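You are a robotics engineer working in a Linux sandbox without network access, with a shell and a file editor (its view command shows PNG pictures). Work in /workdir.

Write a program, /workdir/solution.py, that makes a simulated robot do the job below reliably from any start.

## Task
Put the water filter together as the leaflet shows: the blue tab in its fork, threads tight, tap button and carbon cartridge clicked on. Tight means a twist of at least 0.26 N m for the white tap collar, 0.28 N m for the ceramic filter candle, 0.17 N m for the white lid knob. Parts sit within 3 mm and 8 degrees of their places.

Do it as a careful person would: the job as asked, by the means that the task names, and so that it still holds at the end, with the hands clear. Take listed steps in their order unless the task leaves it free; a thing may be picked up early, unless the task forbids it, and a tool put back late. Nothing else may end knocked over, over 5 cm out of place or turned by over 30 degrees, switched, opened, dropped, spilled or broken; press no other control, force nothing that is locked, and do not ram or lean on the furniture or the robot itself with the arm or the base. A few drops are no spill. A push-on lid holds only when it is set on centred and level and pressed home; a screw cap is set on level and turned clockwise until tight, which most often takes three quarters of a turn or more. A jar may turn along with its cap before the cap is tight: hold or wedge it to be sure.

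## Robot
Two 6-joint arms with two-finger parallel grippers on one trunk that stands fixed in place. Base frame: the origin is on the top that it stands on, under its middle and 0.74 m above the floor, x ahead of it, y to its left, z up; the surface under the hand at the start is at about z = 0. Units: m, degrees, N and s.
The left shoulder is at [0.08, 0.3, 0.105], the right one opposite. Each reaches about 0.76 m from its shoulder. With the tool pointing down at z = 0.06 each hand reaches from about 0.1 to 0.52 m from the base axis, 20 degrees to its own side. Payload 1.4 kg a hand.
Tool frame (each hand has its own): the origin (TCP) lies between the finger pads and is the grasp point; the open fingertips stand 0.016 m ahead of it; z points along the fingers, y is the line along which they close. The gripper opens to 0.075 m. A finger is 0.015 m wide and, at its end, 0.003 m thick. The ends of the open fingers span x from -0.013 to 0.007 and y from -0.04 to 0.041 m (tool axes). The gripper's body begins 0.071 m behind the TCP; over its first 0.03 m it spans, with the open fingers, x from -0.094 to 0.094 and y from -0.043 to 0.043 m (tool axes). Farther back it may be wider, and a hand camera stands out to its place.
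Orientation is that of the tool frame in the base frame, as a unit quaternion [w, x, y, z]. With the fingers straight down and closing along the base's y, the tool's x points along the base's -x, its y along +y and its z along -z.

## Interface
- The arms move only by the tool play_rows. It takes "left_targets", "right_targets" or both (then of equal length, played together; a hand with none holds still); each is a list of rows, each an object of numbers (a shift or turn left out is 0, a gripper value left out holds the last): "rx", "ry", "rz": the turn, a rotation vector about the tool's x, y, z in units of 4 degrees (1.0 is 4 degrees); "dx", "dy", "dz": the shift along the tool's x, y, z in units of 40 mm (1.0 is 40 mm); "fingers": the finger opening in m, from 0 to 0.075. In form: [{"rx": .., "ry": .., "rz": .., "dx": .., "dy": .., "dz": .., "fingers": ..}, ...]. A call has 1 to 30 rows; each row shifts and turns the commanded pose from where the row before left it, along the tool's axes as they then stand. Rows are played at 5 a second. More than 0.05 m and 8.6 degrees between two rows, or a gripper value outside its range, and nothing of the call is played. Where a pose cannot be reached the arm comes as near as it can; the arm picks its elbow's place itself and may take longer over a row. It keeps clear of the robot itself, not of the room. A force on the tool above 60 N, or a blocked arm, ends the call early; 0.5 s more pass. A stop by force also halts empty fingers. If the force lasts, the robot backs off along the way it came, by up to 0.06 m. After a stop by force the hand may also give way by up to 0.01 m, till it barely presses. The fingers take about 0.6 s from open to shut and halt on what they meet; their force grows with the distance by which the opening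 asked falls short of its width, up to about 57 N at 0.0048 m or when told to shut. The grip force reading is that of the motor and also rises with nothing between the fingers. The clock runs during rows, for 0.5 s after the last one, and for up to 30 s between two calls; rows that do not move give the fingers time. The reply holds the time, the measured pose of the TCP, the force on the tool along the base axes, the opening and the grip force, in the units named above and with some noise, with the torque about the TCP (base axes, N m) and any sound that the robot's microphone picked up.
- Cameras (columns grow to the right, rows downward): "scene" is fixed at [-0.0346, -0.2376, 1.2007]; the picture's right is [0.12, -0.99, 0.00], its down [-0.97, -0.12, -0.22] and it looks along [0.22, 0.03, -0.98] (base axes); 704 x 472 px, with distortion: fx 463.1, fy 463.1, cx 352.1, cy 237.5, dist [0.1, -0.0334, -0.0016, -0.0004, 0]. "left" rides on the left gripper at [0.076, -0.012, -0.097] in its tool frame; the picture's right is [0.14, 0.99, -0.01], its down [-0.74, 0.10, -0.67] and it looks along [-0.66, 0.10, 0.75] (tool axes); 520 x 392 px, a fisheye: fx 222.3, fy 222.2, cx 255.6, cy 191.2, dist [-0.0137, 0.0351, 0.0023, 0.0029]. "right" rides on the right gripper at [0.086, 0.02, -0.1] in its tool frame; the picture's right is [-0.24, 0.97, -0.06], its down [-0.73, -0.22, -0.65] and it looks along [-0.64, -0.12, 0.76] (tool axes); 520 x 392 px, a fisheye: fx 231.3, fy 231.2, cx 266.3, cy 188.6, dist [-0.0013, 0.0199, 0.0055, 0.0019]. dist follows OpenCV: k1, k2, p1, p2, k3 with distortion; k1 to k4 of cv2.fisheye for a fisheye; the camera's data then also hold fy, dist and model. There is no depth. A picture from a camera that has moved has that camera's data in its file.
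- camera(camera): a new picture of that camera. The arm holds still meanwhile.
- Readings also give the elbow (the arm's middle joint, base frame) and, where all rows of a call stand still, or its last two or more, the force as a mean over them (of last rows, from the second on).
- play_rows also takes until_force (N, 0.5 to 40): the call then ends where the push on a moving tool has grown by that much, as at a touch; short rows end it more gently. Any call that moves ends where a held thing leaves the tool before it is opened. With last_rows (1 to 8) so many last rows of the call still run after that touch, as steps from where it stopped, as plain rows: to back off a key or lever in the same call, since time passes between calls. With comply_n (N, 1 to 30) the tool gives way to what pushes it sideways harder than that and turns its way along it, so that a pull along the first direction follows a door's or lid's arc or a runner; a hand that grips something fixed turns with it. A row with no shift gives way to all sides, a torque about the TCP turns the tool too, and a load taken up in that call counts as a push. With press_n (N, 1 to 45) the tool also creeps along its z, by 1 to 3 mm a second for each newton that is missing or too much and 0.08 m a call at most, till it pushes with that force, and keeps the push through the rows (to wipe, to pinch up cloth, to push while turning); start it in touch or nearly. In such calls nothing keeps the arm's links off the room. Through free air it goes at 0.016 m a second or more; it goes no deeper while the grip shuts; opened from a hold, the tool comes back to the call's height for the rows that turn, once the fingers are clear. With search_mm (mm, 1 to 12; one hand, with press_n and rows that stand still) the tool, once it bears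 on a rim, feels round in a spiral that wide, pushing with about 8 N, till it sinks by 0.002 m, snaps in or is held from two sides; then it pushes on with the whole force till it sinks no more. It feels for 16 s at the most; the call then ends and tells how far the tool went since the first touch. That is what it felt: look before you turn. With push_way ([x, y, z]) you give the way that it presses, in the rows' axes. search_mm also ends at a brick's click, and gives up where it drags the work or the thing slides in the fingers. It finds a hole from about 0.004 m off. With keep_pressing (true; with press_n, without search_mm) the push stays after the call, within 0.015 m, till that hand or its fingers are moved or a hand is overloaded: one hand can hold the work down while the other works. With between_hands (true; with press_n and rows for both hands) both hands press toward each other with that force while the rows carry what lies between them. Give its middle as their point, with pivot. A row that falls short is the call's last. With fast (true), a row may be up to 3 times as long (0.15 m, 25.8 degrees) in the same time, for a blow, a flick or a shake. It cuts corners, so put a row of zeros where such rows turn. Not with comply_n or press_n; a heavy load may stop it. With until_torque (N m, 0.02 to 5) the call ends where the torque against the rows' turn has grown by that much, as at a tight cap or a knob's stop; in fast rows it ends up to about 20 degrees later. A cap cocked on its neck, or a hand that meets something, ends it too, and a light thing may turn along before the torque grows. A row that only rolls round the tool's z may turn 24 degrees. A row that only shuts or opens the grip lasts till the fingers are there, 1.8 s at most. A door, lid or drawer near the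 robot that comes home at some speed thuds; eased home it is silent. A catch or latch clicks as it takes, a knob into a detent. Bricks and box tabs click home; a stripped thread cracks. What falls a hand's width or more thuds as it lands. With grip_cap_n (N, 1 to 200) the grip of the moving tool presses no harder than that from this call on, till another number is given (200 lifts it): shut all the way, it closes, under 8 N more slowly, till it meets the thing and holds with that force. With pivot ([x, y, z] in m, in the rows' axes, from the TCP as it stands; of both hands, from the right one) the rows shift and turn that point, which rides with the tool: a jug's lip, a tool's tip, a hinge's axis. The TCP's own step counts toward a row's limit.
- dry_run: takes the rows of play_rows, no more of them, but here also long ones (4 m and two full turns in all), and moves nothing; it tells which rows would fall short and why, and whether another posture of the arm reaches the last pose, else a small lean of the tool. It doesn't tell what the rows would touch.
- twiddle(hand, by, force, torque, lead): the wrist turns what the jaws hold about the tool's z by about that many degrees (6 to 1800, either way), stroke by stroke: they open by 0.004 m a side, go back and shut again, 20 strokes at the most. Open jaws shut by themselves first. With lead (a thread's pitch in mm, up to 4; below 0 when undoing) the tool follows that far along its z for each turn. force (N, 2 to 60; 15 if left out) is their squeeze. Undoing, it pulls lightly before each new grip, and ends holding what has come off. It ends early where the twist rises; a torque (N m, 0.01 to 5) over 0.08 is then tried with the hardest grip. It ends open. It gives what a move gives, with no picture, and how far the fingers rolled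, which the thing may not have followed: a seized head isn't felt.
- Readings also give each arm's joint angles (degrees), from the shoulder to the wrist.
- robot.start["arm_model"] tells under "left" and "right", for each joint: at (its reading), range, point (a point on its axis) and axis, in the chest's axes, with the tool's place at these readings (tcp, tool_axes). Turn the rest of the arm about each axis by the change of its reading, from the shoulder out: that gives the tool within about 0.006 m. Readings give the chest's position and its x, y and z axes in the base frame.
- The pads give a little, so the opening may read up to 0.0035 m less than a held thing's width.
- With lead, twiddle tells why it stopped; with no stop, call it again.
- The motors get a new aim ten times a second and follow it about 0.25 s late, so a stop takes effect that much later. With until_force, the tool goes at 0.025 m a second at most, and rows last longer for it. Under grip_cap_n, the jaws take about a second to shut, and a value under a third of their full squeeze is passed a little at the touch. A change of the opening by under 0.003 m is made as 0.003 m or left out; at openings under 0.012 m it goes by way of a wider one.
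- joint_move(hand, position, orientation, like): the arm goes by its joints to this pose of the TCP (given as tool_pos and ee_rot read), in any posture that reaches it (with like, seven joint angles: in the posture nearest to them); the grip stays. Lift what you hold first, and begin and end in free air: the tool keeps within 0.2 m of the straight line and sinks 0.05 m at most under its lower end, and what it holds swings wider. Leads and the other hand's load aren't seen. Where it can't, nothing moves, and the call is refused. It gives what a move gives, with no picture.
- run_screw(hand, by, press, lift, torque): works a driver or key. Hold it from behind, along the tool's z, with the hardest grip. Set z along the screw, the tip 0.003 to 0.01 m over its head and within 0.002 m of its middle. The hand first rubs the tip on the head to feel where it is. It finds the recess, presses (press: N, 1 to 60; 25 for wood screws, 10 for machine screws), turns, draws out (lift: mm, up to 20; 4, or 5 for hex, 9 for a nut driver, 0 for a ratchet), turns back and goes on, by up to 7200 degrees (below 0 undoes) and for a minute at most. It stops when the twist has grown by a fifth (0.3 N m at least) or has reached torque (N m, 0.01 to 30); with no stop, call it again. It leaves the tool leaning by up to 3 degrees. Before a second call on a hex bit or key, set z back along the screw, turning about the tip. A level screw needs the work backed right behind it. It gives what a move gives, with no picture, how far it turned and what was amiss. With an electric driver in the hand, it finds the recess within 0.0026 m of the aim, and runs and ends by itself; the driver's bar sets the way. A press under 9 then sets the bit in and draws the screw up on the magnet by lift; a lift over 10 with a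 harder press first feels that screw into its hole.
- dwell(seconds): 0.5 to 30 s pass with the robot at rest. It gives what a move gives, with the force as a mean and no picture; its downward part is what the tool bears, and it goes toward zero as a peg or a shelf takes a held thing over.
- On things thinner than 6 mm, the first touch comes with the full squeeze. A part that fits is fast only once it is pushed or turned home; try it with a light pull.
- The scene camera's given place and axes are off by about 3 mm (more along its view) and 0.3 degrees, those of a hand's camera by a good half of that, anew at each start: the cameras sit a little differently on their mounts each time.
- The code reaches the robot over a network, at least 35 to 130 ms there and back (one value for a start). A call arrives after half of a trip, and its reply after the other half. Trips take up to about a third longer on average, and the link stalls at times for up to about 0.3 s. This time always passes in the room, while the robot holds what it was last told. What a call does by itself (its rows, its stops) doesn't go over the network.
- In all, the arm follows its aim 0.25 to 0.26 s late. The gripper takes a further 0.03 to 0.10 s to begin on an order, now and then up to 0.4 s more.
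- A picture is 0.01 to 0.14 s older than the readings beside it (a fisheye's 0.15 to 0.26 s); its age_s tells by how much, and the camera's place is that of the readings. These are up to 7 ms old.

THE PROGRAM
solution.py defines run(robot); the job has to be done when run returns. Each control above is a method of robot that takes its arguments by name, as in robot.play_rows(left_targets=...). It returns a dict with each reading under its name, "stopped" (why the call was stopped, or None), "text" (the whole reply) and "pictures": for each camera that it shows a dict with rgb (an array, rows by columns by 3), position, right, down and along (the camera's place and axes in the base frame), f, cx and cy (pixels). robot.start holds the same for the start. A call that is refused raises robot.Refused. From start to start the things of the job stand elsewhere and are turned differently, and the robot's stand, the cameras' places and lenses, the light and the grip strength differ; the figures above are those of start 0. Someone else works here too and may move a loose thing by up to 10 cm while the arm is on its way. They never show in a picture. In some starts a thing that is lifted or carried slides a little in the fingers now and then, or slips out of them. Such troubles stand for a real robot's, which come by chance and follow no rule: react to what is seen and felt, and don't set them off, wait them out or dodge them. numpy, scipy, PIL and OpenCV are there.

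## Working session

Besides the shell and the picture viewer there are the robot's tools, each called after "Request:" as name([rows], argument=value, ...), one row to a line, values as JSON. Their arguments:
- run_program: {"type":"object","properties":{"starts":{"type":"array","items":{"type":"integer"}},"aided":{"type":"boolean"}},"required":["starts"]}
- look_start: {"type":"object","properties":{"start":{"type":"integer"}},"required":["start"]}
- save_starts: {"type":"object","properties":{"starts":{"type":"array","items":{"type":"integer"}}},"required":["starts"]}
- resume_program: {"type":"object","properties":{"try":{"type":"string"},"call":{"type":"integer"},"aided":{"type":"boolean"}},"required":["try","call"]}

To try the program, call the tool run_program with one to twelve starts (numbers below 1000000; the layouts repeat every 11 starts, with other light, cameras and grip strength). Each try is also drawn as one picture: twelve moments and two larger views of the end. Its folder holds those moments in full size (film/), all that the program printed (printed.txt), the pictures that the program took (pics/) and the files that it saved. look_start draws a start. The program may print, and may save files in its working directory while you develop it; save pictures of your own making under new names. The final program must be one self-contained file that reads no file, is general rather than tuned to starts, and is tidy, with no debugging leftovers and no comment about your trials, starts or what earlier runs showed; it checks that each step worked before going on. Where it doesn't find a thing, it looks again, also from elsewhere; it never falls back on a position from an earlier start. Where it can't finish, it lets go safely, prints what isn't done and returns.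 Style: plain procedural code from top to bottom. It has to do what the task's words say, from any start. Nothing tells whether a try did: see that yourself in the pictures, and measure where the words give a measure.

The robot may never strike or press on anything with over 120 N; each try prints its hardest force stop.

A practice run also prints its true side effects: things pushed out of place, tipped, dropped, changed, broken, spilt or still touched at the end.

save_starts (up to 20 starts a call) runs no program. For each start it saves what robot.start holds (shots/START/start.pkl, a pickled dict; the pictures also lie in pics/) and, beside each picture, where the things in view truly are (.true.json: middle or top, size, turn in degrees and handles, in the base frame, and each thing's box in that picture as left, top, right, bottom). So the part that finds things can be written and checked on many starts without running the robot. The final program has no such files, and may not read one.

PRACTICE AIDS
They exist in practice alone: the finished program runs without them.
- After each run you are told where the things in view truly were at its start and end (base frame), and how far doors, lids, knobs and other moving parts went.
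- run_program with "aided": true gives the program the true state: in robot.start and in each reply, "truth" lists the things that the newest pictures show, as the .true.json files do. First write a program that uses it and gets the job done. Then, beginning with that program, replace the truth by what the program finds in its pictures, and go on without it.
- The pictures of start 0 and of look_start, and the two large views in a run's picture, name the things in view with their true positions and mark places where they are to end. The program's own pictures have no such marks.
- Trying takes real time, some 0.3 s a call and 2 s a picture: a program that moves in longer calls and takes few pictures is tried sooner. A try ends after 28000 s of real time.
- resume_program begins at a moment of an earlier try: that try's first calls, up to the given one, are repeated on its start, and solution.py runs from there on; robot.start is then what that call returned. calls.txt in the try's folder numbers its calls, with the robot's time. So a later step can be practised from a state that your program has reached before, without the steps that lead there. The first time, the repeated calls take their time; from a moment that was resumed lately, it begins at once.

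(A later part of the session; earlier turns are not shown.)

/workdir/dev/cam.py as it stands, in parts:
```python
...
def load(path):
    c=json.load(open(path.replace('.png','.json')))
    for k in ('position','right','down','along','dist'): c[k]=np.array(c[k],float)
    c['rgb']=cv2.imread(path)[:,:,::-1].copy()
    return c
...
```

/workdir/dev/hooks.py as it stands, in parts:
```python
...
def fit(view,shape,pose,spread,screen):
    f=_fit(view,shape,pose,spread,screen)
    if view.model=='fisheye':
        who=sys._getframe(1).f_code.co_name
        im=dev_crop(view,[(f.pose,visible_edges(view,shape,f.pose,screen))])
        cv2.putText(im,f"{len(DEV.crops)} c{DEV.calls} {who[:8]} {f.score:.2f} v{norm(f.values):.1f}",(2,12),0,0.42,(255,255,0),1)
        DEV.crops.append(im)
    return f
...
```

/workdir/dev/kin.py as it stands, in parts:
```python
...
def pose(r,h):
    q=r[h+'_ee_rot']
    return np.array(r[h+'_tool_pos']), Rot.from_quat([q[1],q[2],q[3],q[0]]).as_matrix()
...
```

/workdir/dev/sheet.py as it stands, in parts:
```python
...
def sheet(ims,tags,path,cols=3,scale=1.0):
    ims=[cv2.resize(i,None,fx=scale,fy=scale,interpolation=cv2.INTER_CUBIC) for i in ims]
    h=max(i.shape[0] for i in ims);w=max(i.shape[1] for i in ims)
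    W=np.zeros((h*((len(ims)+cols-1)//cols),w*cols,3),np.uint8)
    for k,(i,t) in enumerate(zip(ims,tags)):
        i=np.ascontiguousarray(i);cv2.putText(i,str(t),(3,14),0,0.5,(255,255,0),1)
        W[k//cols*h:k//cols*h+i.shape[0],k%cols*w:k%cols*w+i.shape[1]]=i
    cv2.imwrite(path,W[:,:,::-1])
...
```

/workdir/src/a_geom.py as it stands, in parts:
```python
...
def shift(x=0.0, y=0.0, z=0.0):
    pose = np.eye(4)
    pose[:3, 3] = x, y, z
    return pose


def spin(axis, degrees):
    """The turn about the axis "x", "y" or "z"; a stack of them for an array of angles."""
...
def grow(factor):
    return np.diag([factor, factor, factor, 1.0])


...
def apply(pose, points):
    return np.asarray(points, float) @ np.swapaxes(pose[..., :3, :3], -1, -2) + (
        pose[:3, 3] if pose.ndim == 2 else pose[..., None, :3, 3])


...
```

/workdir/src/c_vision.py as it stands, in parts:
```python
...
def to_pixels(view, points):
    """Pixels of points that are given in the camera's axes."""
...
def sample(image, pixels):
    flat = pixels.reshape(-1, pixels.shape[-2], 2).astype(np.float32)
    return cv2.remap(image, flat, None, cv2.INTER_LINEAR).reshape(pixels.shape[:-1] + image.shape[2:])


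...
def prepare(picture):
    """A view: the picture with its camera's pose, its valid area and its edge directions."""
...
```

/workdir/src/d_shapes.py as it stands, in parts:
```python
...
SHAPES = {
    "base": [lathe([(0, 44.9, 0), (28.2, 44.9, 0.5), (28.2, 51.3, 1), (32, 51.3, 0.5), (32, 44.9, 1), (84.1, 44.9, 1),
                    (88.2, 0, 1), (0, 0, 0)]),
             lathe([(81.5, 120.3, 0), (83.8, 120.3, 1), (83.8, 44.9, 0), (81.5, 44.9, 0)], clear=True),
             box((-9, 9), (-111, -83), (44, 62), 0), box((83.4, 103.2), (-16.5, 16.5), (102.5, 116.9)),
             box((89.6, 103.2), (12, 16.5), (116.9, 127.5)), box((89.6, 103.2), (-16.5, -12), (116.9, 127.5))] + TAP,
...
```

```bash
cd /workdir; cat src/i_plan.py src/j_hands.py exp/common.py dev/hooks.py dev/lib.py dev/mk.sh
```

```text
# ---------------------------------------------------------------- choosing an arm and a grasp

def part(seat, rim, height, depth, width, tilts, squeeze, aside=0.0):
    """seat: its height in the filter; rim: the height it has to clear on its way down. The fingers pinch it at
    this height, depth beyond the tool's point, with one of the tilts (the first is best) and this squeeze."""
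    return SimpleNamespace(seat=seat, rim=rim, height=height, depth=depth, width=width, tilts=tilts,
                           squeeze=squeeze, aside=aside)


PARTS = {
    "seal": part(71.5, 88.7, 3.4, 13, 29.8, (20, 10, 30, 40), 0),
    "spindle": part(53.2, 88.7, 50, 8, 9.6, (20, 10, 30, 40, 50), 25),
    "collar": part(78.4, 113.4, 11, 10, 31.6, (20, 10, 30, 40), 40),
    "button": part(104, 113.4, 8, 10, 26.8, (20, 10, 30, 40), 40),
    "mineral": part(46.5, 51.3, 36, 11, 24.8, (10, 0, 20, 30), 30),
    "carbon": part(77.1, 85.8, 18, 7, 53.6, (10, 0, 20, 30), 40),
    "deck": part(112.9, 120.3, 33, 6, 16.8, (30, 20, 40, 50, 60), 57),
    "washer": part(131.3, 150.6, 3.4, 13, 33.6, (25, 15, 35, 45), 8),
    "candle": part(135.8, 150.6, 55, 4, 37.4, (62, 70), 40),
    "sleeve": part(131.3, 228.6, 55, 6, 45.8, (45, 55, 65), 8),
    "tank": part(125.2, 228.6, 107, 7, 2.1, (55, 45, 65), 57, 82.3),
    "lid": part(234.7, 241.6, 29, 10, 23, (40, 30, 50, 60), 57),
    "knob": part(269.8, 281.2, 21, 8, 34.6, (45, 35, 55), 40),
}
SCREWED = ("collar", "candle", "knob")
TURNS = np.arange(-180.0, 180.0, 10.0)
HOVER = 36.0  # the hand looks at a thing from this far above its grasp


def grasp_of(kind, pose, turn, tilt, way):
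    """The tool pose for this grasp; a stack of them for an array of turns. way is 1 or -1: the tank's side."""
    spec = PARTS[kind]
    pinch = pose @ spin("z", turn) @ shift(0, way * spec.aside, spec.height) @ grow(1 / size_of(pose))
    return pinch @ spin("y", -tilt) @ DOWN @ shift(-0.35 * spec.depth * min(tilt / 15, 1), 0, -spec.depth)


def open_width(kind, size):
    return min(PARTS[kind].width * size + 16, 75.0)


def merits(arm, tools, lifts, opening, around):
    """How good each tool pose is, reached from so far above; -inf where it does not do."""
    joints = np.array([joints_for(arm, shift(z=lift) @ tools) for lift in lifts])
    margin, gap = joint_margin(joints).min(0), np.full(len(tools), -99.0)
    able = margin > 2
    if able.any():
        gap[able] = clearance(arm, joints[:, able].reshape(-1, 6), opening, around).reshape(len(lifts), -1).min(0)
    merit = np.minimum(gap, 12) + 0.6 * np.minimum(margin, 14) - 0.025 * norm(joints[0, :, 4:] - (90, 0))
    return np.where(gap > 1.5, merit, -np.inf)


def stroke_merits(merit):
    """For each turn, how good the clockwise stroke that begins there is, and how far it can go."""
    following = np.minimum.accumulate([np.roll(merit, k) for k in range(13)])
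    worth = following + 1.2 * np.arange(13)[:, None] - 12
    worth[:4] = -np.inf
    return worth.max(0), 10.0 * worth.argmax(0)


def plans(thing, start, goal, fitted, lying=(False, False)):
    """The ways to take the thing from start to goal with one grasp, best first. fitted: goal is its seat."""
    spec, size, around, found = PARTS[thing.kind], size_of(start), obstacles(thing), []
    opening = open_width(thing.kind, size)
    top = (spec.rim - spec.seat) * size + 14 if fitted else HOVER
    for arm in cell.arms:
        for way in (1, -1) if spec.aside else (1,):
            for tilt in spec.tilts:
                turns = [np.zeros(1) if flat else TURNS for flat in lying]
                pick = merits(arm, grasp_of(thing.kind, start, turns[0], tilt, way), (0, HOVER), opening, around)
                if pick.max() == -np.inf:
                    continue
                put = merits(arm, grasp_of(thing.kind, goal, turns[1], tilt, way), (0, top / 2, top), opening, around)
                put, strokes = stroke_merits(put) if fitted and thing.kind in SCREWED else (put, np.zeros(len(put)))
                i, j = [np.minimum(pick, put).argmax()] * 2 if thing.kind == "deck" else (pick.argmax(), put.argmax())
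                merit = min(pick[i], put[j]) + 0.2 * pick[i] + 0.5 * put[j] - 0.12 * abs(tilt - spec.tilts[0])
                found.append(SimpleNamespace(arm=arm, way=way, tilt=tilt, pick=turns[0][i], put=turns[1][j],
                                             stroke=strokes[j], merit=merit))
    return sorted((plan for plan in found if plan.merit > -np.inf), key=lambda plan: -plan.merit)


def seat_of(kind, stud=0):
    """Where a part belongs, in the base's axes."""
    if kind in ("seal", "spindle", "collar", "button"):
        return shift(0, TAP_Y, PARTS[kind].seat)
    if kind in ("washer", "candle", "sleeve"):
        return shift(*STUDS[stud], PARTS[kind].seat)
    return shift(z=PARTS[kind].seat)


# ---------------------------------------------------------------- picking up and putting in

def touch(arm, goal, force=5.0):
    """Moves slowly down to goal or till the hand meets something. Gives how far above goal it ends."""
    for _ in range(4):
        if not move(arm, goal, stride=4.5, rest=0, until_force=force) or arm.force[2] > 0.3 * force:
            break
    return true_tool(arm)[2, 3] - goal[2, 3]


def press(arm, force, rows=5, **options):
    """Pushes straight down with this force. Gives how far the hand sank."""
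    before = true_tool(arm)
    play(arm, [{"dx": 0.0}] * rows, press_n=force, push_way=(-before[2, :3]).tolist(), **options)
    return before[2, 3] - true_tool(arm)[2, 3]


def grip(arm, thing):
    """Shuts the fingers on the thing; on a soft one only a little beyond its width."""
    spec = PARTS[thing.kind]
    if spec.squeeze:
        set_fingers(arm, 0, 5, grip_cap_n=spec.squeeze)
    else:
        set_fingers(arm, spec.width * size_of(thing.pose) - 1.0, 3, grip_cap_n=200)


def pick(thing, plan):
    arm = plan.arm

    def grasp():
        return grasp_of(thing.kind, thing.pose, plan.pick, plan.tilt, plan.way)

    park(other(arm))
    travel(arm, shift(z=HOVER) @ grasp(), open_width(thing.kind, size_of(thing.pose)))
    watch(thing, 8)
    for _ in range(3):
        if not locate(snap(arm), thing):
            raise Trouble(f"the {thing.kind} is not where it was seen")
        off = norm(true_tool(arm)[:2, 3] - grasp()[:2, 3])
        settle(arm, shift(z=HOVER * 0.7) @ grasp(), 1.0)
        if off < 6:
            break
    touch(arm, grasp())
    settle(arm, grasp(), 0.7)
    thing.hold = inv(true_tool(arm)) @ thing.pose @ spin("z", plan.pick * (thing.kind != "deck"))
    grip(arm, thing)
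    arm.load = thing
    rise(arm, HOVER)
def show(k):
    P('  truth',k,[(c.round(1),t,z) for c,t,y,z in truth(k)],'base',[(c,t,y) for c,t,y,z in truth('base')])
def ff(arm): return cell.reply[arm.name+'_finger_force']
def align(arm,host,seat,turn,height,within=0.8,n=4):
    thing=arm.load
    goal=lambda: host.pose@seat@spin('z',turn)@inv(thing.hold)
    travel(arm,shift(z=height)@goal());watch(host,5)
    for k in range(n):
        v=snap(arm);f=locate(v,host);h0=thing.hold.copy();g=check_hold(v)
        part=true_tool(arm)@thing.hold;want=shift(z=height)@host.pose@seat
        e=part[:3,3]-want[:3,3]
        P('align',f and f.score,g and g.score,'hold change',offset_of(inv(h0)@thing.hold),'err',e,'lean',lean(part),'part',part[:3,3],'open',arm.opening);show(thing.kind)
        if norm(e[:2])<within and lean(part)<2: break
        move(arm,shift(z=height)@goal())
    return goal()
def seated(arm,thing,host,seat):
    v=snap(arm);locate(v,host);f=fit(v,thing.shape,host.pose@seat,[.7,.7,4,3,3,0.01],screen_for(v,thing));P('seat',thing.kind,f.score,offset_of(inv(host.pose@seat)@f.pose));show(thing.kind)
    return f
def merge(thing,host,seat):
    cell.things[:]=[t for t in cell.things if t is not thing];host.shape=host.shape+placed(thing.shape,seat)
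def best(thing,host,seat):
    pl=plans(thing,thing.pose,host.pose@seat,True,(thing.lying,False));P(thing.kind,[(p.arm.name,p.tilt,int(p.pick),int(p.put),int(p.stroke),round(float(p.merit),1)) for p in pl[:3]]);return pl[0]
def lower(arm,thing,goal,spec,force=4,search=3):
    left=lambda: true_tool(arm)[2,3]-goal[2,3]
    for k in range(6):
        sunk=press(arm,force,int(np.clip(left()/2+2,3,30)));P('sunk',sunk,'left',true_tool(arm)[:3,3]-goal[:3,3],arm.force)
        if left()<2.5: break
        if arm.force[2]>0.6*force:
            press(arm,force,search_mm=search);P('searched',(true_tool(arm)[:3,3]-goal[:3,3]),arm.force)
            if left()<2.5 or k>1: break
    return left()
def own(thing,host,seat):
    thing.shape=placed(thing.shape,seat);thing.pose=host.pose.copy()
def release(arm,up=35):
    set_fingers(arm,arm.opening+12,3);arm.load=None;rise(arm,up)
def turn_rows(arm,centre,by,step=8.0):
    c=shift(*centre);n=int(abs(by)/step)+1
    return rows_through(arm,joints_for(arm,c@spin('z',np.arange(1,n+1)*by/n)@inv(c)@true_tool(arm)))
def down(arm): return (-true_tool(arm)[2,:3]).tolist()
def azim(arm): return bearing(true_tool(arm)[:3,1])
def sounds(): return [l for l in cell.reply['text'].split('\n') if 'sound' in l or 'hear' in l or 'click' in l or 'crack' in l]


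# ================================================================ DEV HOOKS
import pickle,json,sys,time
np.set_printoptions(precision=1,suppress=True,linewidth=200)
NAMES={'filter base':'base','red tap seal':'seal','tap spindle':'spindle','mineral stone cartridge':'mineral','candle deck':'deck','black rubber washer':'washer','blue mesh sleeve':'sleeve','clear upper tank':'tank','blue filter lid':'lid','white tap collar':'collar','blue tap button':'button','black carbon cartridge':'carbon','ceramic filter candle':'candle','white lid knob':'knob'}
DEV=SimpleNamespace(crops=[],tags=[],n=0,truth=[],fits=[],spent={},calls=0,t0=time.time())
def P(*a):
    print(f"[{DEV.calls}|{cell.reply.get('time_s',0):.0f}]",*[round(x,2) if isinstance(x,(float,np.floating)) else x for x in a])
def dev_crop(v,items,size=300,margin=12):
    px=[project(v,Q,e[0],e[1])[0] for Q,e in items if len(e[0])] or [np.zeros((1,2))];al=np.concatenate(px);al=al[sample(v.valid,al[None])[0]>0]
    if len(al)<3: al=np.array([[0,0],v.valid.shape[::-1]])
    c=(al.max(0)+al.min(0))/2;r=(al.max(0)-al.min(0)).max()/2+margin;z=size/2/r
    M=np.array([[-z,0,z*c[0]+size/2],[0,-z,z*c[1]+size/2]]) if v.model=='fisheye' else np.array([[z,0,-z*c[0]+size/2],[0,z,-z*c[1]+size/2]])
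    im=cv2.warpAffine(np.clip(v.rgb*190,0,255).astype(np.uint8),M,(size,size),flags=cv2.INTER_CUBIC)
    for p in px:
        for u in p@M[:,:2].T+M[:,2]: cv2.circle(im,tuple(np.round(np.clip(u,-999,999)*8).astype(int).tolist()),6,(255,0,0),-1,cv2.LINE_AA,3)
    return im
_fit=fit
def fit(view,shape,pose,spread,screen):
    f=_fit(view,shape,pose,spread,screen)
    if view.model=='fisheye':
        who=sys._getframe(1).f_code.co_name
        im=dev_crop(view,[(f.pose,visible_edges(view,shape,f.pose,screen))])
        cv2.putText(im,f"{len(DEV.crops)} c{DEV.calls} {who[:8]} {f.score:.2f} v{norm(f.values):.1f}",(2,12),0,0.42,(255,255,0),1)
        DEV.crops.append(im)
    return f
def dev_save():
    for k in range(0,len(DEV.crops),20):
        ims=DEV.crops[k:k+20];W=np.zeros((300*((len(ims)+4)//5),1500,3),np.uint8)
        for i,im in enumerate(ims): W[i//5*300:i//5*300+300,i%5*300:i%5*300+300]=im
        cv2.imwrite(f'fits{k//20:02d}.jpg',W[:,:,::-1],[cv2.IMWRITE_JPEG_QUALITY,88])
class Spy:
    def __init__(s,r): s.r=r;s.start=r.start;s.Refused=r.Refused;DEV.truth=r.start.get('truth',[])
    def __getattr__(s,k):
        def call(**kw):
            DEV.calls+=1;t=time.time();t1=cell.reply['time_s'] if hasattr(cell,'reply') else 0;out=getattr(s.r,k)(**kw)
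            key=k+('+press' if 'press_n' in kw else '')+('+load' if any(a.load for a in cell.arms) and k!='camera' else '');e=DEV.spent.setdefault(key,[0,0,0]);e[0]+=1;e[1]+=time.time()-t;e[2]+=out.get('time_s',t1)-t1
            if out.get('truth'): DEV.truth=out['truth']
            odd=[l for l in out['text'].split('\n') if l.strip() and not l.startswith(('time_s','left_','right_','left joints','right joints','chest '))]
            odd+=[f'{q}={out[q]}' for q in out if q not in('stopped','text','truth','pictures') and not q.startswith(('time_s','left','right','chest '))]
            if k!='camera' and (odd or out['stopped']): P('  >>',(' | '.join(odd) or out['stopped']).replace("; the commanded pose now lies on the row's line, as far along as the tool got",'')[:330])
            return out
        return call
def truth(kind):
    return [(np.array(t['centre'])*1000,t['tilt'],t['yaw'],t['foot_top_z']) for t in DEV.truth if NAMES.get(t['name'])==kind]
def things_from_truth(T):
    b=[t for t in T if t['name']=='filter base'][0];s=b['size'][1]/0.226;cell.errors[TABLE]=b['foot_top_z'][0]*1000
    for t in T:
        k=NAMES.get(t['name'])
        if k in(None,'candle'): continue
        Q=shift(t['centre'][0]*1000,t['centre'][1]*1000,cell.errors[TABLE])@spin('z',t['yaw'])@grow(s)@{'base':shift(-8,26),'deck':shift(-12,0)}.get(k,np.eye(4))
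        new_thing(k,Q)
    cell.clutter=[]
def the(kind): return [t for t in cell.things if t.kind==kind][0]
def keep(name='state.pkl'):
    pickle.dump({k:v for k,v in vars(cell).items() if k not in('robot','reply')},open(f'{name}','wb'));P('KEPT',name)
def restore(robot,path):
    vars(cell).update(pickle.load(open(path,'rb')));cell.robot=robot;note(robot.start)
def run(robot):
    try: experiment(Spy(robot))
    finally:
        dev_save();print('real',round(time.time()-DEV.t0),'cpu',round(time.process_time()),{k:[round(x) for x in e] for k,e in DEV.spent.items()})
_restore=restore
def restore(robot,path):
    _restore(robot,path)
    for i,t in enumerate(cell.things):
        old=dict(vars(t));vars(t).clear();vars(t).update(number=old.pop('number',i),**old)
        if t.kind!='base' and len(t.shape)==len(SHAPES[t.kind]) and np.allclose(t.shape[0]['pose'],SHAPES[t.kind][0]['pose']): t.shape=SHAPES[t.kind]
import sys,glob,pickle,json,time,os
for f in sorted(glob.glob('/workdir/src/[a-y]_*.py')): exec(compile(open(f).read(),f,'exec'))
np.set_printoptions(precision=2,suppress=True,linewidth=170)
sys.path.insert(0,'/workdir/dev')
from sheet import sheet,bright
def crop(v,items,size=380,margin=10,whole=False):
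    px=[project(v,P,e[0],e[1])[0] for P,e in items];al=np.concatenate(px);al=al[sample(v.valid,al[None])[0]>0] if len(al) else al
    if len(al)<3 or whole: al=np.array([[0,0],v.valid.shape[::-1]])
    c=(al.max(0)+al.min(0))/2;r=(al.max(0)-al.min(0)).max()/2+margin;z=size/2/r
    M=np.array([[-z,0,z*c[0]+size/2],[0,-z,z*c[1]+size/2]]) if v.model=='fisheye' else np.array([[z,0,-z*c[0]+size/2],[0,z,-z*c[1]+size/2]])
    im=cv2.warpAffine(np.clip(v.rgb*190,0,255).astype(np.uint8),M,(size,size),flags=cv2.INTER_CUBIC)
    for p,col in zip(px,[(255,0,0),(0,255,0),(255,255,0),(0,255,255)]*9):
        for u in p@M[:,:2].T+M[:,2]: cv2.circle(im,tuple(np.round(u*8).astype(int).tolist()),8,col,-1,cv2.LINE_AA,3)
    return im
#!/bin/bash
cd /workdir && cat src/*.py dev/hooks.py exp/common.py "$1" > solution.py && python3 -m py_compile solution.py && echo built
```

```bash
cd /workdir; cat /tmp/sc.py; ls runs | tail -30; ls runs/022_start0 shots/0 shots/0/pics; cat exp/e12.py; python3 - <<'E'
import pickle
s=pickle.load(open('runs/022_start3/survey.pkl','rb'))
print(s.keys()); print({k:(v.shape if hasattr(v,'shape') else v) for k,v in s['scene'].items()})
for t in s['truth0']: print(t)
E
```

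```text
exec(open('/workdir/dev/lib.py').read())
def top(view,z,step=1.5):
    xs,ys=np.arange(760,-60,-step),np.arange(820,-760,-step);X,Y=np.meshgrid(xs,ys,indexing='ij')
    px=to_pixels(view,apply(inv(view.pose),np.stack([X,Y,z+0*X],-1)))
    return sample(view.rgb,px)
ims=[]
for n in map(int,sys.argv[1:]):
    S=pickle.load(open(f'/workdir/shots/{n}/start.pkl','rb'));v=prepare(S['pictures']['scene']);print(n,v.pose[:3,3],v.f)
    ims.append(np.clip(top(v,10)*200,0,255).astype(np.uint8))
sheet(ims,sys.argv[1:],'/tmp/m.png',cols=2,scale=0.9)
004_start6
005_start6
006_start1
007_start1
008_start12
008_start23
009_start6
010_start6
011_start6
012_start6
013_start6
014_start6
015_start6
016_start6
017_start6
018_start6
019_start6
020_start6
021_start6
022_start0
022_start1
022_start10
022_start2
022_start3
022_start4
022_start5
022_start6
022_start7
022_start8
022_start9
runs/022_start0:
calls.txt
film
film.png
pics
printed.txt
solution.py
survey.pkl

shots/0:
pics
start.pkl

shots/0/pics:
000_left.json
000_left.png
000_left.true.json
000_right.json
000_right.png
000_right.true.json
000_scene.json
000_scene.png
000_scene.true.json
def experiment(robot):
    set_up(robot);cell.clutter=[box((-100,900),(-1200,1200),(-10,130)),box((600,900),(-1200,1200),(0,400))];out={}
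    T0=list(DEV.truth)
    for arm in cell.arms:
        rise(arm,50)
    for arm in cell.arms:
        travel(arm,arm.foot@spin('z',0)@tool_at((290,0,260),0,40))
        out[arm.name]=robot.camera(camera=arm.name)['pictures'][arm.name]
        travel(arm,arm.foot@spin('z',105*arm.side)@tool_at((270,0,250),0,40))
    out['scene']=robot.camera(camera='scene')['pictures']['scene'];out['truth']=DEV.truth;out['truth0']=T0;out['reply']={k:v for k,v in cell.reply.items() if k!='pictures'}
    out['start']=robot.start
    pickle.dump(out,open('survey.pkl','wb'))
dict_keys(['left', 'right', 'scene', 'truth', 'truth0', 'reply', 'start'])
{'position': (3,), 'right': (3,), 'down': (3,), 'along': (3,), 'f': 452.5, 'cx': 330.9, 'cy': 240.1, 'fy': 453.2, 'dist': (5,), 'model': 'radial', 'age_s': 0.038, 'rgb': (472, 704, 3)}
{'name': 'filter base', 'centre': [0.414, -0.049, 0.06], 'size': [0.182, 0.216, 0.123], 'yaw': -75.0, 'tilt': 0, 'foot_top_z': [-0.001, 0.122]}
{'name': 'red tap seal', 'centre': [0.135, -0.32, 0.001], 'size': [0.028, 0.028, 0.005], 'yaw': -10.0, 'tilt': 0, 'foot_top_z': [-0.001, 0.004]}
{'name': 'tap spindle', 'centre': [0.463, -0.379, 0.028], 'size': [0.018, 0.018, 0.058], 'yaw': 150.0, 'tilt': 0, 'foot_top_z': [-0.001, 0.057]}
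{'name': 'mineral stone cartridge', 'centre': [0.149, 0.201, 0.018], 'size': [0.052, 0.052, 0.038], 'yaw': -159.0, 'tilt': 0, 'foot_top_z': [-0.001, 0.037]}
{'name': 'candle deck', 'centre': [0.583, 0.403, 0.02], 'size': [0.189, 0.166, 0.043], 'yaw': -77.0, 'tilt': 0, 'foot_top_z': [-0.001, 0.042]}
{'name': 'black rubber washer', 'centre': [0.337, 0.147, 0.001], 'size': [0.032, 0.032, 0.005], 'yaw': 64.0, 'tilt': 0, 'foot_top_z': [-0.001, 0.004]}
{'name': 'blue mesh sleeve', 'centre': [0.384, 0.47, 0.032], 'size': [0.044, 0.044, 0.066], 'yaw': 106.0, 'tilt': 0, 'foot_top_z': [-0.001, 0.065]}
{'name': 'blue mesh sleeve', 'centre': [0.331, 0.42, 0.032], 'size': [0.044, 0.044, 0.066], 'yaw': 93.0, 'tilt': 0, 'foot_top_z': [-0.001, 0.065]}
{'name': 'black rubber washer', 'centre': [0.308, -0.311, 0.001], 'size': [0.032, 0.032, 0.005], 'yaw': 119.0, 'tilt': 0, 'foot_top_z': [-0.001, 0.004]}
{'name': 'blue mesh sleeve', 'centre': [0.092, -0.127, 0.032], 'size': [0.044, 0.044, 0.066], 'yaw': -43.0, 'tilt': 0, 'foot_top_z': [-0.001, 0.065]}
{'name': 'clear upper tank', 'centre': [0.473, 0.207, 0.054], 'size': [0.16, 0.16, 0.111], 'yaw': -116.0, 'tilt': 0, 'foot_top_z': [-0.001, 0.11]}
{'name': 'blue filter lid', 'centre': [0.447, -0.239, 0.021], 'size': [0.166, 0.166, 0.045], 'yaw': 84.0, 'tilt': 0, 'foot_top_z': [-0.001, 0.044]}
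{'name': 'white tap collar', 'centre': [0.253, 0.299, 0.008], 'size': [0.03, 0.03, 0.02], 'yaw': -9.0, 'tilt': 0, 'foot_top_z': [-0.001, 0.018]}
{'name': 'blue tap button', 'centre': [0.156, 0.35, 0.007], 'size': [0.026, 0.026, 0.017], 'yaw': -50.0, 'tilt': 0, 'foot_top_z': [-0.001, 0.016]}
{'name': 'black carbon cartridge', 'centre': [0.391, 0.362, 0.013], 'size': [0.052, 0.052, 0.028], 'yaw': -98.0, 'tilt': 0, 'foot_top_z': [-0.001, 0.027]}
{'name': 'ceramic filter candle', 'centre': [0.332, -0.173, 0.017], 'size': [0.036, 0.036, 0.089], 'yaw': -96.0, 'tilt': 90, 'foot_top_z': [-0.001, 0.035]}
```

View /workdir/start0/pics/000_scene.png

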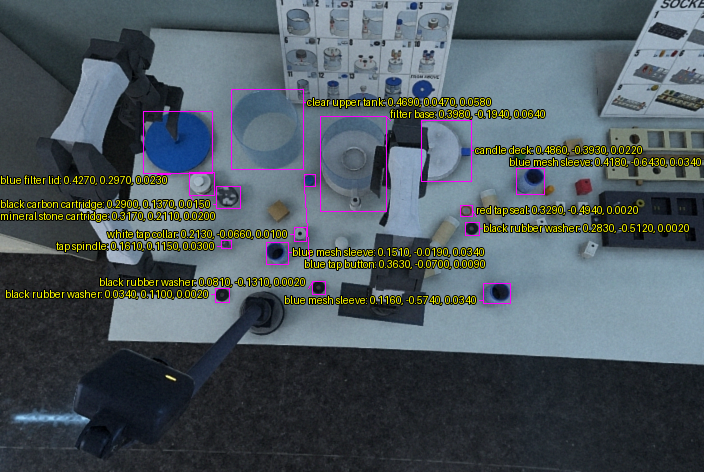

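```bash
cd /workdir; cat dev/sheet.py; cat > /tmp/sc2.py <<'E'
exec(open('/workdir/dev/lib.py').read())
def top(view,z,step=1.25):
    xs,ys=np.arange(740,-40,-step),np.arange(860,-760,-step);X,Y=np.meshgrid(xs,ys,indexing='ij')
    px=to_pixels(view,apply(inv(view.pose),np.stack([X,Y,z+0*X],-1)))
    return cv2.remap(view.rgb,px.astype(np.float32),None,cv2.INTER_CUBIC)
ims=[]
for n in map(int,sys.argv[1:]):
    S=pickle.load(open(f'/workdir/runs/022_start{n}/survey.pkl','rb'));v=prepare(S['scene']);print(n,v.pose[:3,3],v.f)
    ims.append(np.clip(top(v,10)*200,0,255).astype(np.uint8))
sheet(ims,sys.argv[1:],'/tmp/m.png',cols=1,scale=1)
E
python3 /tmp/sc2.py 0 3
```

```text
import sys,pickle,numpy as np,cv2
def sheet(ims,tags,path,cols=3,scale=1.0):
    ims=[cv2.resize(i,None,fx=scale,fy=scale,interpolation=cv2.INTER_CUBIC) for i in ims]
    h=max(i.shape[0] for i in ims);w=max(i.shape[1] for i in ims)
    W=np.zeros((h*((len(ims)+cols-1)//cols),w*cols,3),np.uint8)
    for k,(i,t) in enumerate(zip(ims,tags)):
        i=np.ascontiguousarray(i);cv2.putText(i,str(t),(3,14),0,0.5,(255,255,0),1)
        W[k//cols*h:k//cols*h+i.shape[0],k%cols*w:k%cols*w+i.shape[1]]=i
    cv2.imwrite(path,W[:,:,::-1])
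def bright(im):
    return np.clip(im*(235/np.percentile(im,99.5)),0,255).astype(np.uint8)
0 [ -34.6 -237.6 1200.7] 463.1
3 [  83.7  336.7 1108.6] 452.5
```

View /tmp/m.png

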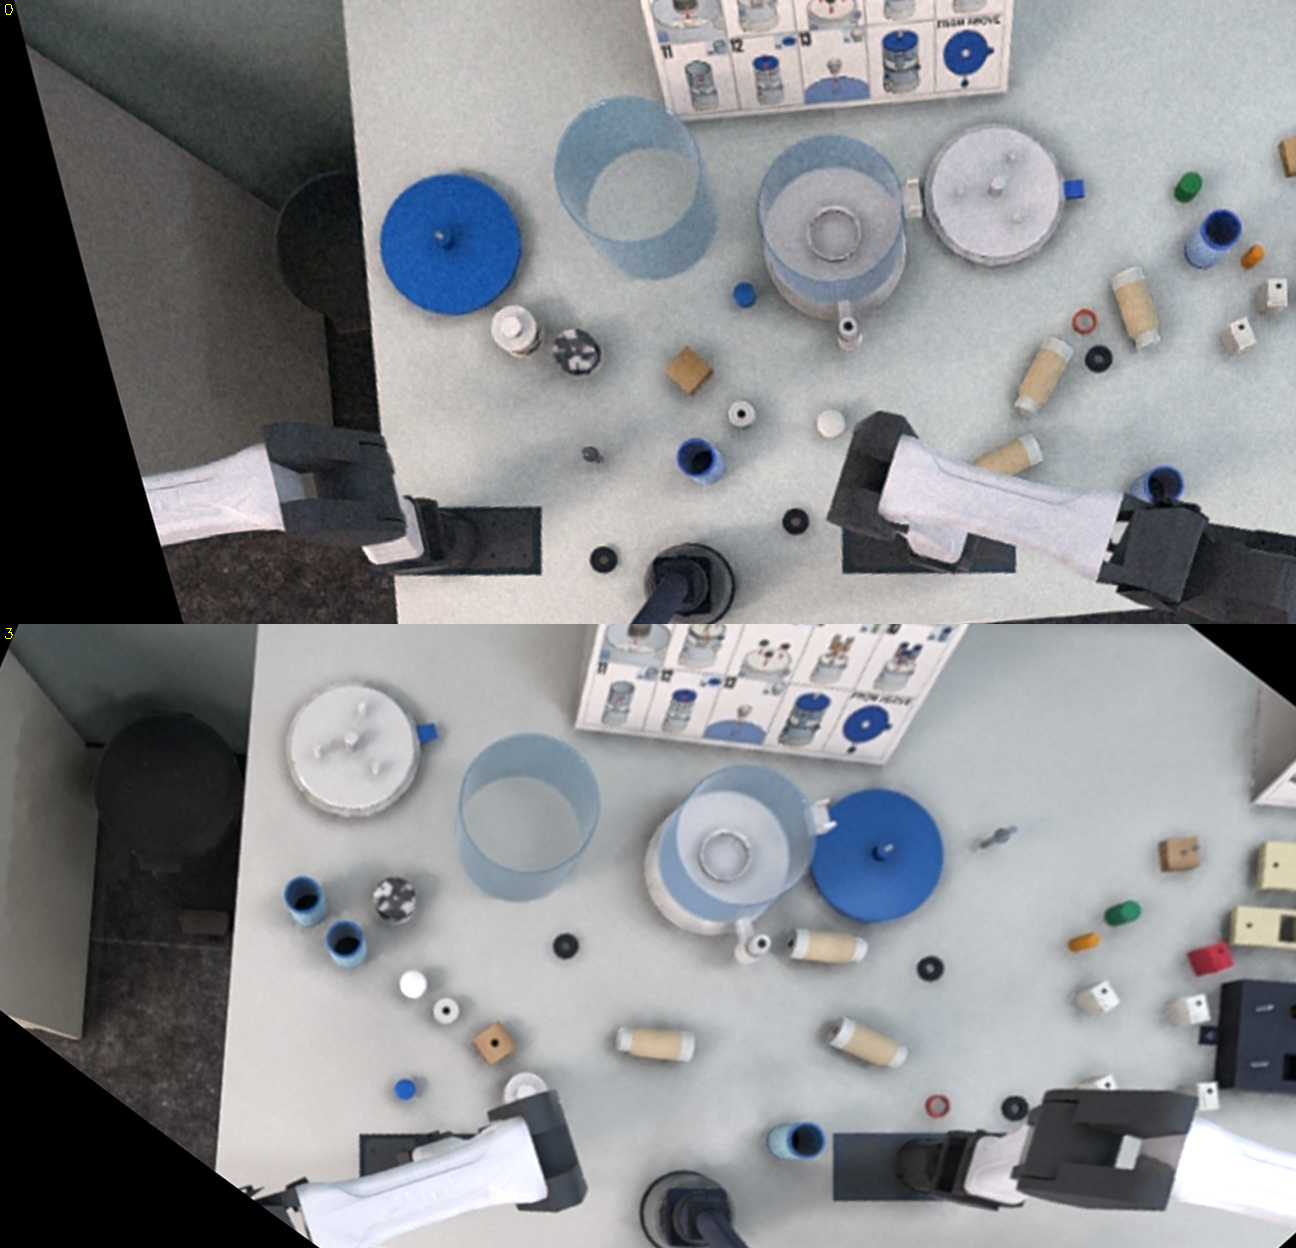

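```bash
cd /workdir; cat > /tmp/cs.py <<'E'
exec(open('/workdir/dev/lib.py').read())
NAMES={'filter base':'base','red tap seal':'seal','tap spindle':'spindle','mineral stone cartridge':'mineral','candle deck':'deck','black rubber washer':'washer','blue mesh sleeve':'sleeve','clear upper tank':'tank','blue filter lid':'lid','white tap collar':'collar','blue tap button':'button','black carbon cartridge':'carbon','ceramic filter candle':'candle','white lid knob':'knob'}
PA={'lid':[(50,16)],'button':[(6,17)],'seal':[(12.8,4.6),(4,0)],'washer':[(11.5,4.5),(1,2)],'collar':[(10.5,20.3),(1,20.3)],'mineral':[(20,30.6),(5,39.3)],'carbon':[(8,29.6),(18,29.6)],'spindle':[(0.1,12),(0.1,25),(5,38),(0.1,52)],'sleeve':[(7,69),(21.5,69)],'tank':[(82,58)],'base':[(15,44.9),(82,80)],'deck':[(60,18.4)],'candle':[(0.1,30),(0.1,45),(0.1,60),(0.1,7)]}
def tone(rgb):
    g=rgb.mean(-1);return np.stack([np.log(g+0.1),(rgb[...,0]-rgb[...,2])/(g+0.15),(rgb[...,1]-g)/(g+0.15)],-1)
R={}
for n in range(11):
    S=pickle.load(open(f'runs/022_start{n}/survey.pkl','rb'));v=prepare(S['scene']);T=S['truth'];tn=tone(v.rgb)
    b=[t for t in T if t['name']=='filter base'][0];s=b['size'][1]/0.226;z0=b['foot_top_z'][0]*1000
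    for t in T:
        k=NAMES.get(t['name'])
        if k is None: print(t['name']);continue
        Q=shift(t['centre'][0]*1000,t['centre'][1]*1000,z0)@spin('z',t['yaw'])@grow(s)@{'base':shift(-8,26),'deck':shift(-12,0)}.get(k,np.eye(4))
        if k=='candle':
            Q=max([Q@shift(z=18.7)@spin('z',a)@spin('y',90)@shift(z=-46.4) for a in(0,90,180,270)],key=lambda Q:fit(v,SHAPES[k],Q,[3,3,3,.1,.1,.1],[]).score)
        f=fit(v,SHAPES[k],Q,[4,4,4 if k=='candle' else .1,.01,.01,1],[])
        R.setdefault((k,'score'),[]).append([f.score,*(f.pose[:2,3]-Q[:2,3])])
        for r,z in PA[k]:
            a=np.arange(8)*np.pi/4;pts=np.stack([r*np.cos(a),r*np.sin(a),z+0*a],1)
            R.setdefault((k,r,z),[]).append(sample(tn,to_pixels(v,apply(inv(v.pose)@f.pose,pts))[None])[0].mean(0))
    print(n,'table',np.median(tn[v.rgb.mean(2)>0.7],0),'noise',round(v.noise,4),'s',round(s,3))
for k,a in R.items(): a=np.array(a);print(k,len(a),'med',np.median(a,0),'lo',np.percentile(a,8,axis=0),'hi',np.percentile(a,92,axis=0))
E
python3 /tmp/cs.py
```

```text
0 table [ 0.06 -0.01  0.  ] noise 0.0075 s 1.0
1 table [-0.   -0.02  0.  ] noise 0.0043 s 1.0
2 table [ 0.04 -0.01 -0.  ] noise 0.0042 s 0.898
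3 table [ 0.03 -0.03  0.  ] noise 0.004 s 0.956
4 table [ 0.02 -0.02  0.01] noise 0.0045 s 0.96
5 table [ 0.02 -0.03  0.  ] noise 0.004 s 0.885
6 table [ 0.01 -0.03  0.  ] noise 0.0066 s 0.969
7 table [ 0.04 -0.01  0.  ] noise 0.006 s 0.978
8 table [ 0.01 -0.02  0.  ] noise 0.0042 s 0.894
9 table [ 0.02 -0.03  0.  ] noise 0.0041 s 0.969
10 table [ 0.02  0.01 -0.01] noise 0.0041 s 0.947
('base', 'score') 11 med [0.63 1.66 0.28] lo [ 0.58 -3.19 -5.25] hi [0.72 6.76 5.7 ]
('base', 15, 44.9) 11 med [ 0.02 -0.02  0.01] lo [-0.12 -0.06 -0.01] hi [0.14 0.   0.02]
('base', 82, 80) 11 med [-0.13 -0.13  0.01] lo [-0.23 -0.17 -0.01] hi [ 0.01 -0.11  0.03]
('seal', 'score') 11 med [0.78 1.15 0.09] lo [ 0.63 -2.12 -3.46] hi [0.83 8.2  8.45]
('seal', 12.8, 4.6) 11 med [-0.55  0.39 -0.12] lo [-0.63  0.29 -0.14] hi [-0.47  0.52 -0.1 ]
('seal', 4, 0) 11 med [-0.26  0.02 -0.02] lo [-0.38 -0.01 -0.03] hi [-0.25  0.06 -0.01]
('spindle', 'score') 11 med [0.41 2.16 3.09] lo [ 0.27 -7.7  -2.24] hi [0.49 5.15 9.24]
('spindle', 0.1, 12) 11 med [-0.48 -0.08  0.  ] lo [-0.78 -0.14 -0.01] hi [-0.24 -0.03  0.01]
('spindle', 0.1, 25) 11 med [-0.51 -0.08 -0.01] lo [-0.78 -0.17 -0.02] hi [-0.36 -0.04  0.02]
('spindle', 5, 38) 11 med [-0.5 -0.1 -0. ] lo [-0.66 -0.17 -0.01] hi [-0.3  -0.06  0.01]
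('spindle', 0.1, 52) 11 med [-0.51 -0.12 -0.  ] lo [-0.69 -0.22 -0.02] hi [-0.12 -0.05  0.01]
('mineral', 'score') 11 med [0.78 1.9  0.05] lo [ 0.36 -4.57 -5.26] hi [0.87 6.   5.55]
('mineral', 20, 30.6) 11 med [ 0.15  0.03 -0.  ] lo [-0.33 -0.06 -0.01] hi [0.28 0.05 0.01]
('mineral', 5, 39.3) 11 med [ 0.24  0.03 -0.  ] lo [-0.12 -0.06 -0.01] hi [0.39 0.05 0.01]
('deck', 'score') 11 med [0.66 2.85 1.15] lo [ 0.58 -2.52 -4.95] hi [0.72 7.08 7.81]
('deck', 60, 18.4) 11 med [ 0.21 -0.01 -0.  ] lo [ 0.11 -0.03 -0.02] hi [0.28 0.04 0.02]
('washer', 'score') 32 med [0.91 1.83 0.82] lo [ 0.86 -5.81 -4.84] hi [0.94 6.92 8.16]
('washer', 11.5, 4.5) 32 med [-1.19 -0.14 -0.01] lo [-1.34 -0.17 -0.01] hi [-1.12 -0.1   0.01]
('washer', 1, 2) 32 med [-0.58 -0.01 -0.01] lo [-0.73 -0.05 -0.02] hi [-0.38  0.04  0.  ]
('sleeve', 'score') 32 med [ 0.85  2.11 -0.01] lo [ 0.61 -4.58 -4.94] hi [0.91 7.47 7.79]
('sleeve', 7, 69) 32 med [-1.34 -0.31 -0.03] lo [-1.45 -0.54 -0.07] hi [-1.2  -0.17 -0.01]
('sleeve', 21.5, 69) 32 med [-0.41 -0.46 -0.03] lo [-0.58 -0.57 -0.06] hi [-0.31 -0.37 -0.02]
('tank', 'score') 11 med [0.7  2.69 1.4 ] lo [ 0.65 -5.13 -4.34] hi [0.78 6.82 6.24]
('tank', 82, 58) 11 med [-0.18 -0.18  0.01] lo [-0.25 -0.2  -0.  ] hi [-0.12 -0.14  0.02]
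('lid', 'score') 11 med [0.81 1.78 0.4 ] lo [ 0.75 -5.68 -4.75] hi [0.82 7.51 5.11]
('lid', 50, 16) 11 med [-0.5  -1.   -0.06] lo [-0.59 -1.13 -0.15] hi [-0.29 -0.85  0.01]
('collar', 'score') 11 med [0.9  2.78 0.62] lo [ 0.78 -2.49 -3.32] hi [0.94 5.64 5.45]
('collar', 10.5, 20.3) 11 med [0.18 0.02 0.  ] lo [ 0.08 -0.01 -0.02] hi [0.4  0.05 0.01]
('collar', 1, 20.3) 11 med [-1.76 -0.21  0.04] lo [-2.15 -0.35 -0.01] hi [-1.49 -0.04  0.08]
('button', 'score') 11 med [0.94 2.89 0.54] lo [ 0.88 -3.88 -3.9 ] hi [0.97 6.35 4.93]
('button', 6, 17) 11 med [-0.45 -0.94 -0.06] lo [-0.63 -1.08 -0.09] hi [-0.27 -0.87 -0.04]
('carbon', 'score') 11 med [ 0.46  5.14 -5.1 ] lo [  0.27  -3.16 -11.08] hi [0.63 8.49 1.25]
('carbon', 8, 29.6) 11 med [-0.53 -0.02 -0.01] lo [-0.75 -0.1  -0.02] hi [-0.28  0.01  0.  ]
('carbon', 18, 29.6) 11 med [-0.42 -0.02 -0.01] lo [-0.6  -0.07 -0.02] hi [-0.29  0.01  0.  ]
('candle', 'score') 2 med [ 0.62 -3.72  0.37] lo [ 0.59 -7.57 -1.6 ] hi [0.66 0.13 2.34]
('candle', 0.1, 30) 2 med [0.15 0.23 0.02] lo [0.04 0.18 0.01] hi [0.25 0.27 0.03]
('candle', 0.1, 45) 2 med [0.15 0.24 0.02] lo [0.05 0.2  0.01] hi [0.25 0.28 0.03]
('candle', 0.1, 60) 2 med [0.17 0.24 0.02] lo [0.07 0.2  0.01] hi [0.27 0.28 0.03]
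('candle', 0.1, 7) 2 med [0.22 0.05 0.  ] lo [ 0.09  0.02 -0.01] hi [0.35 0.07 0.02]
```

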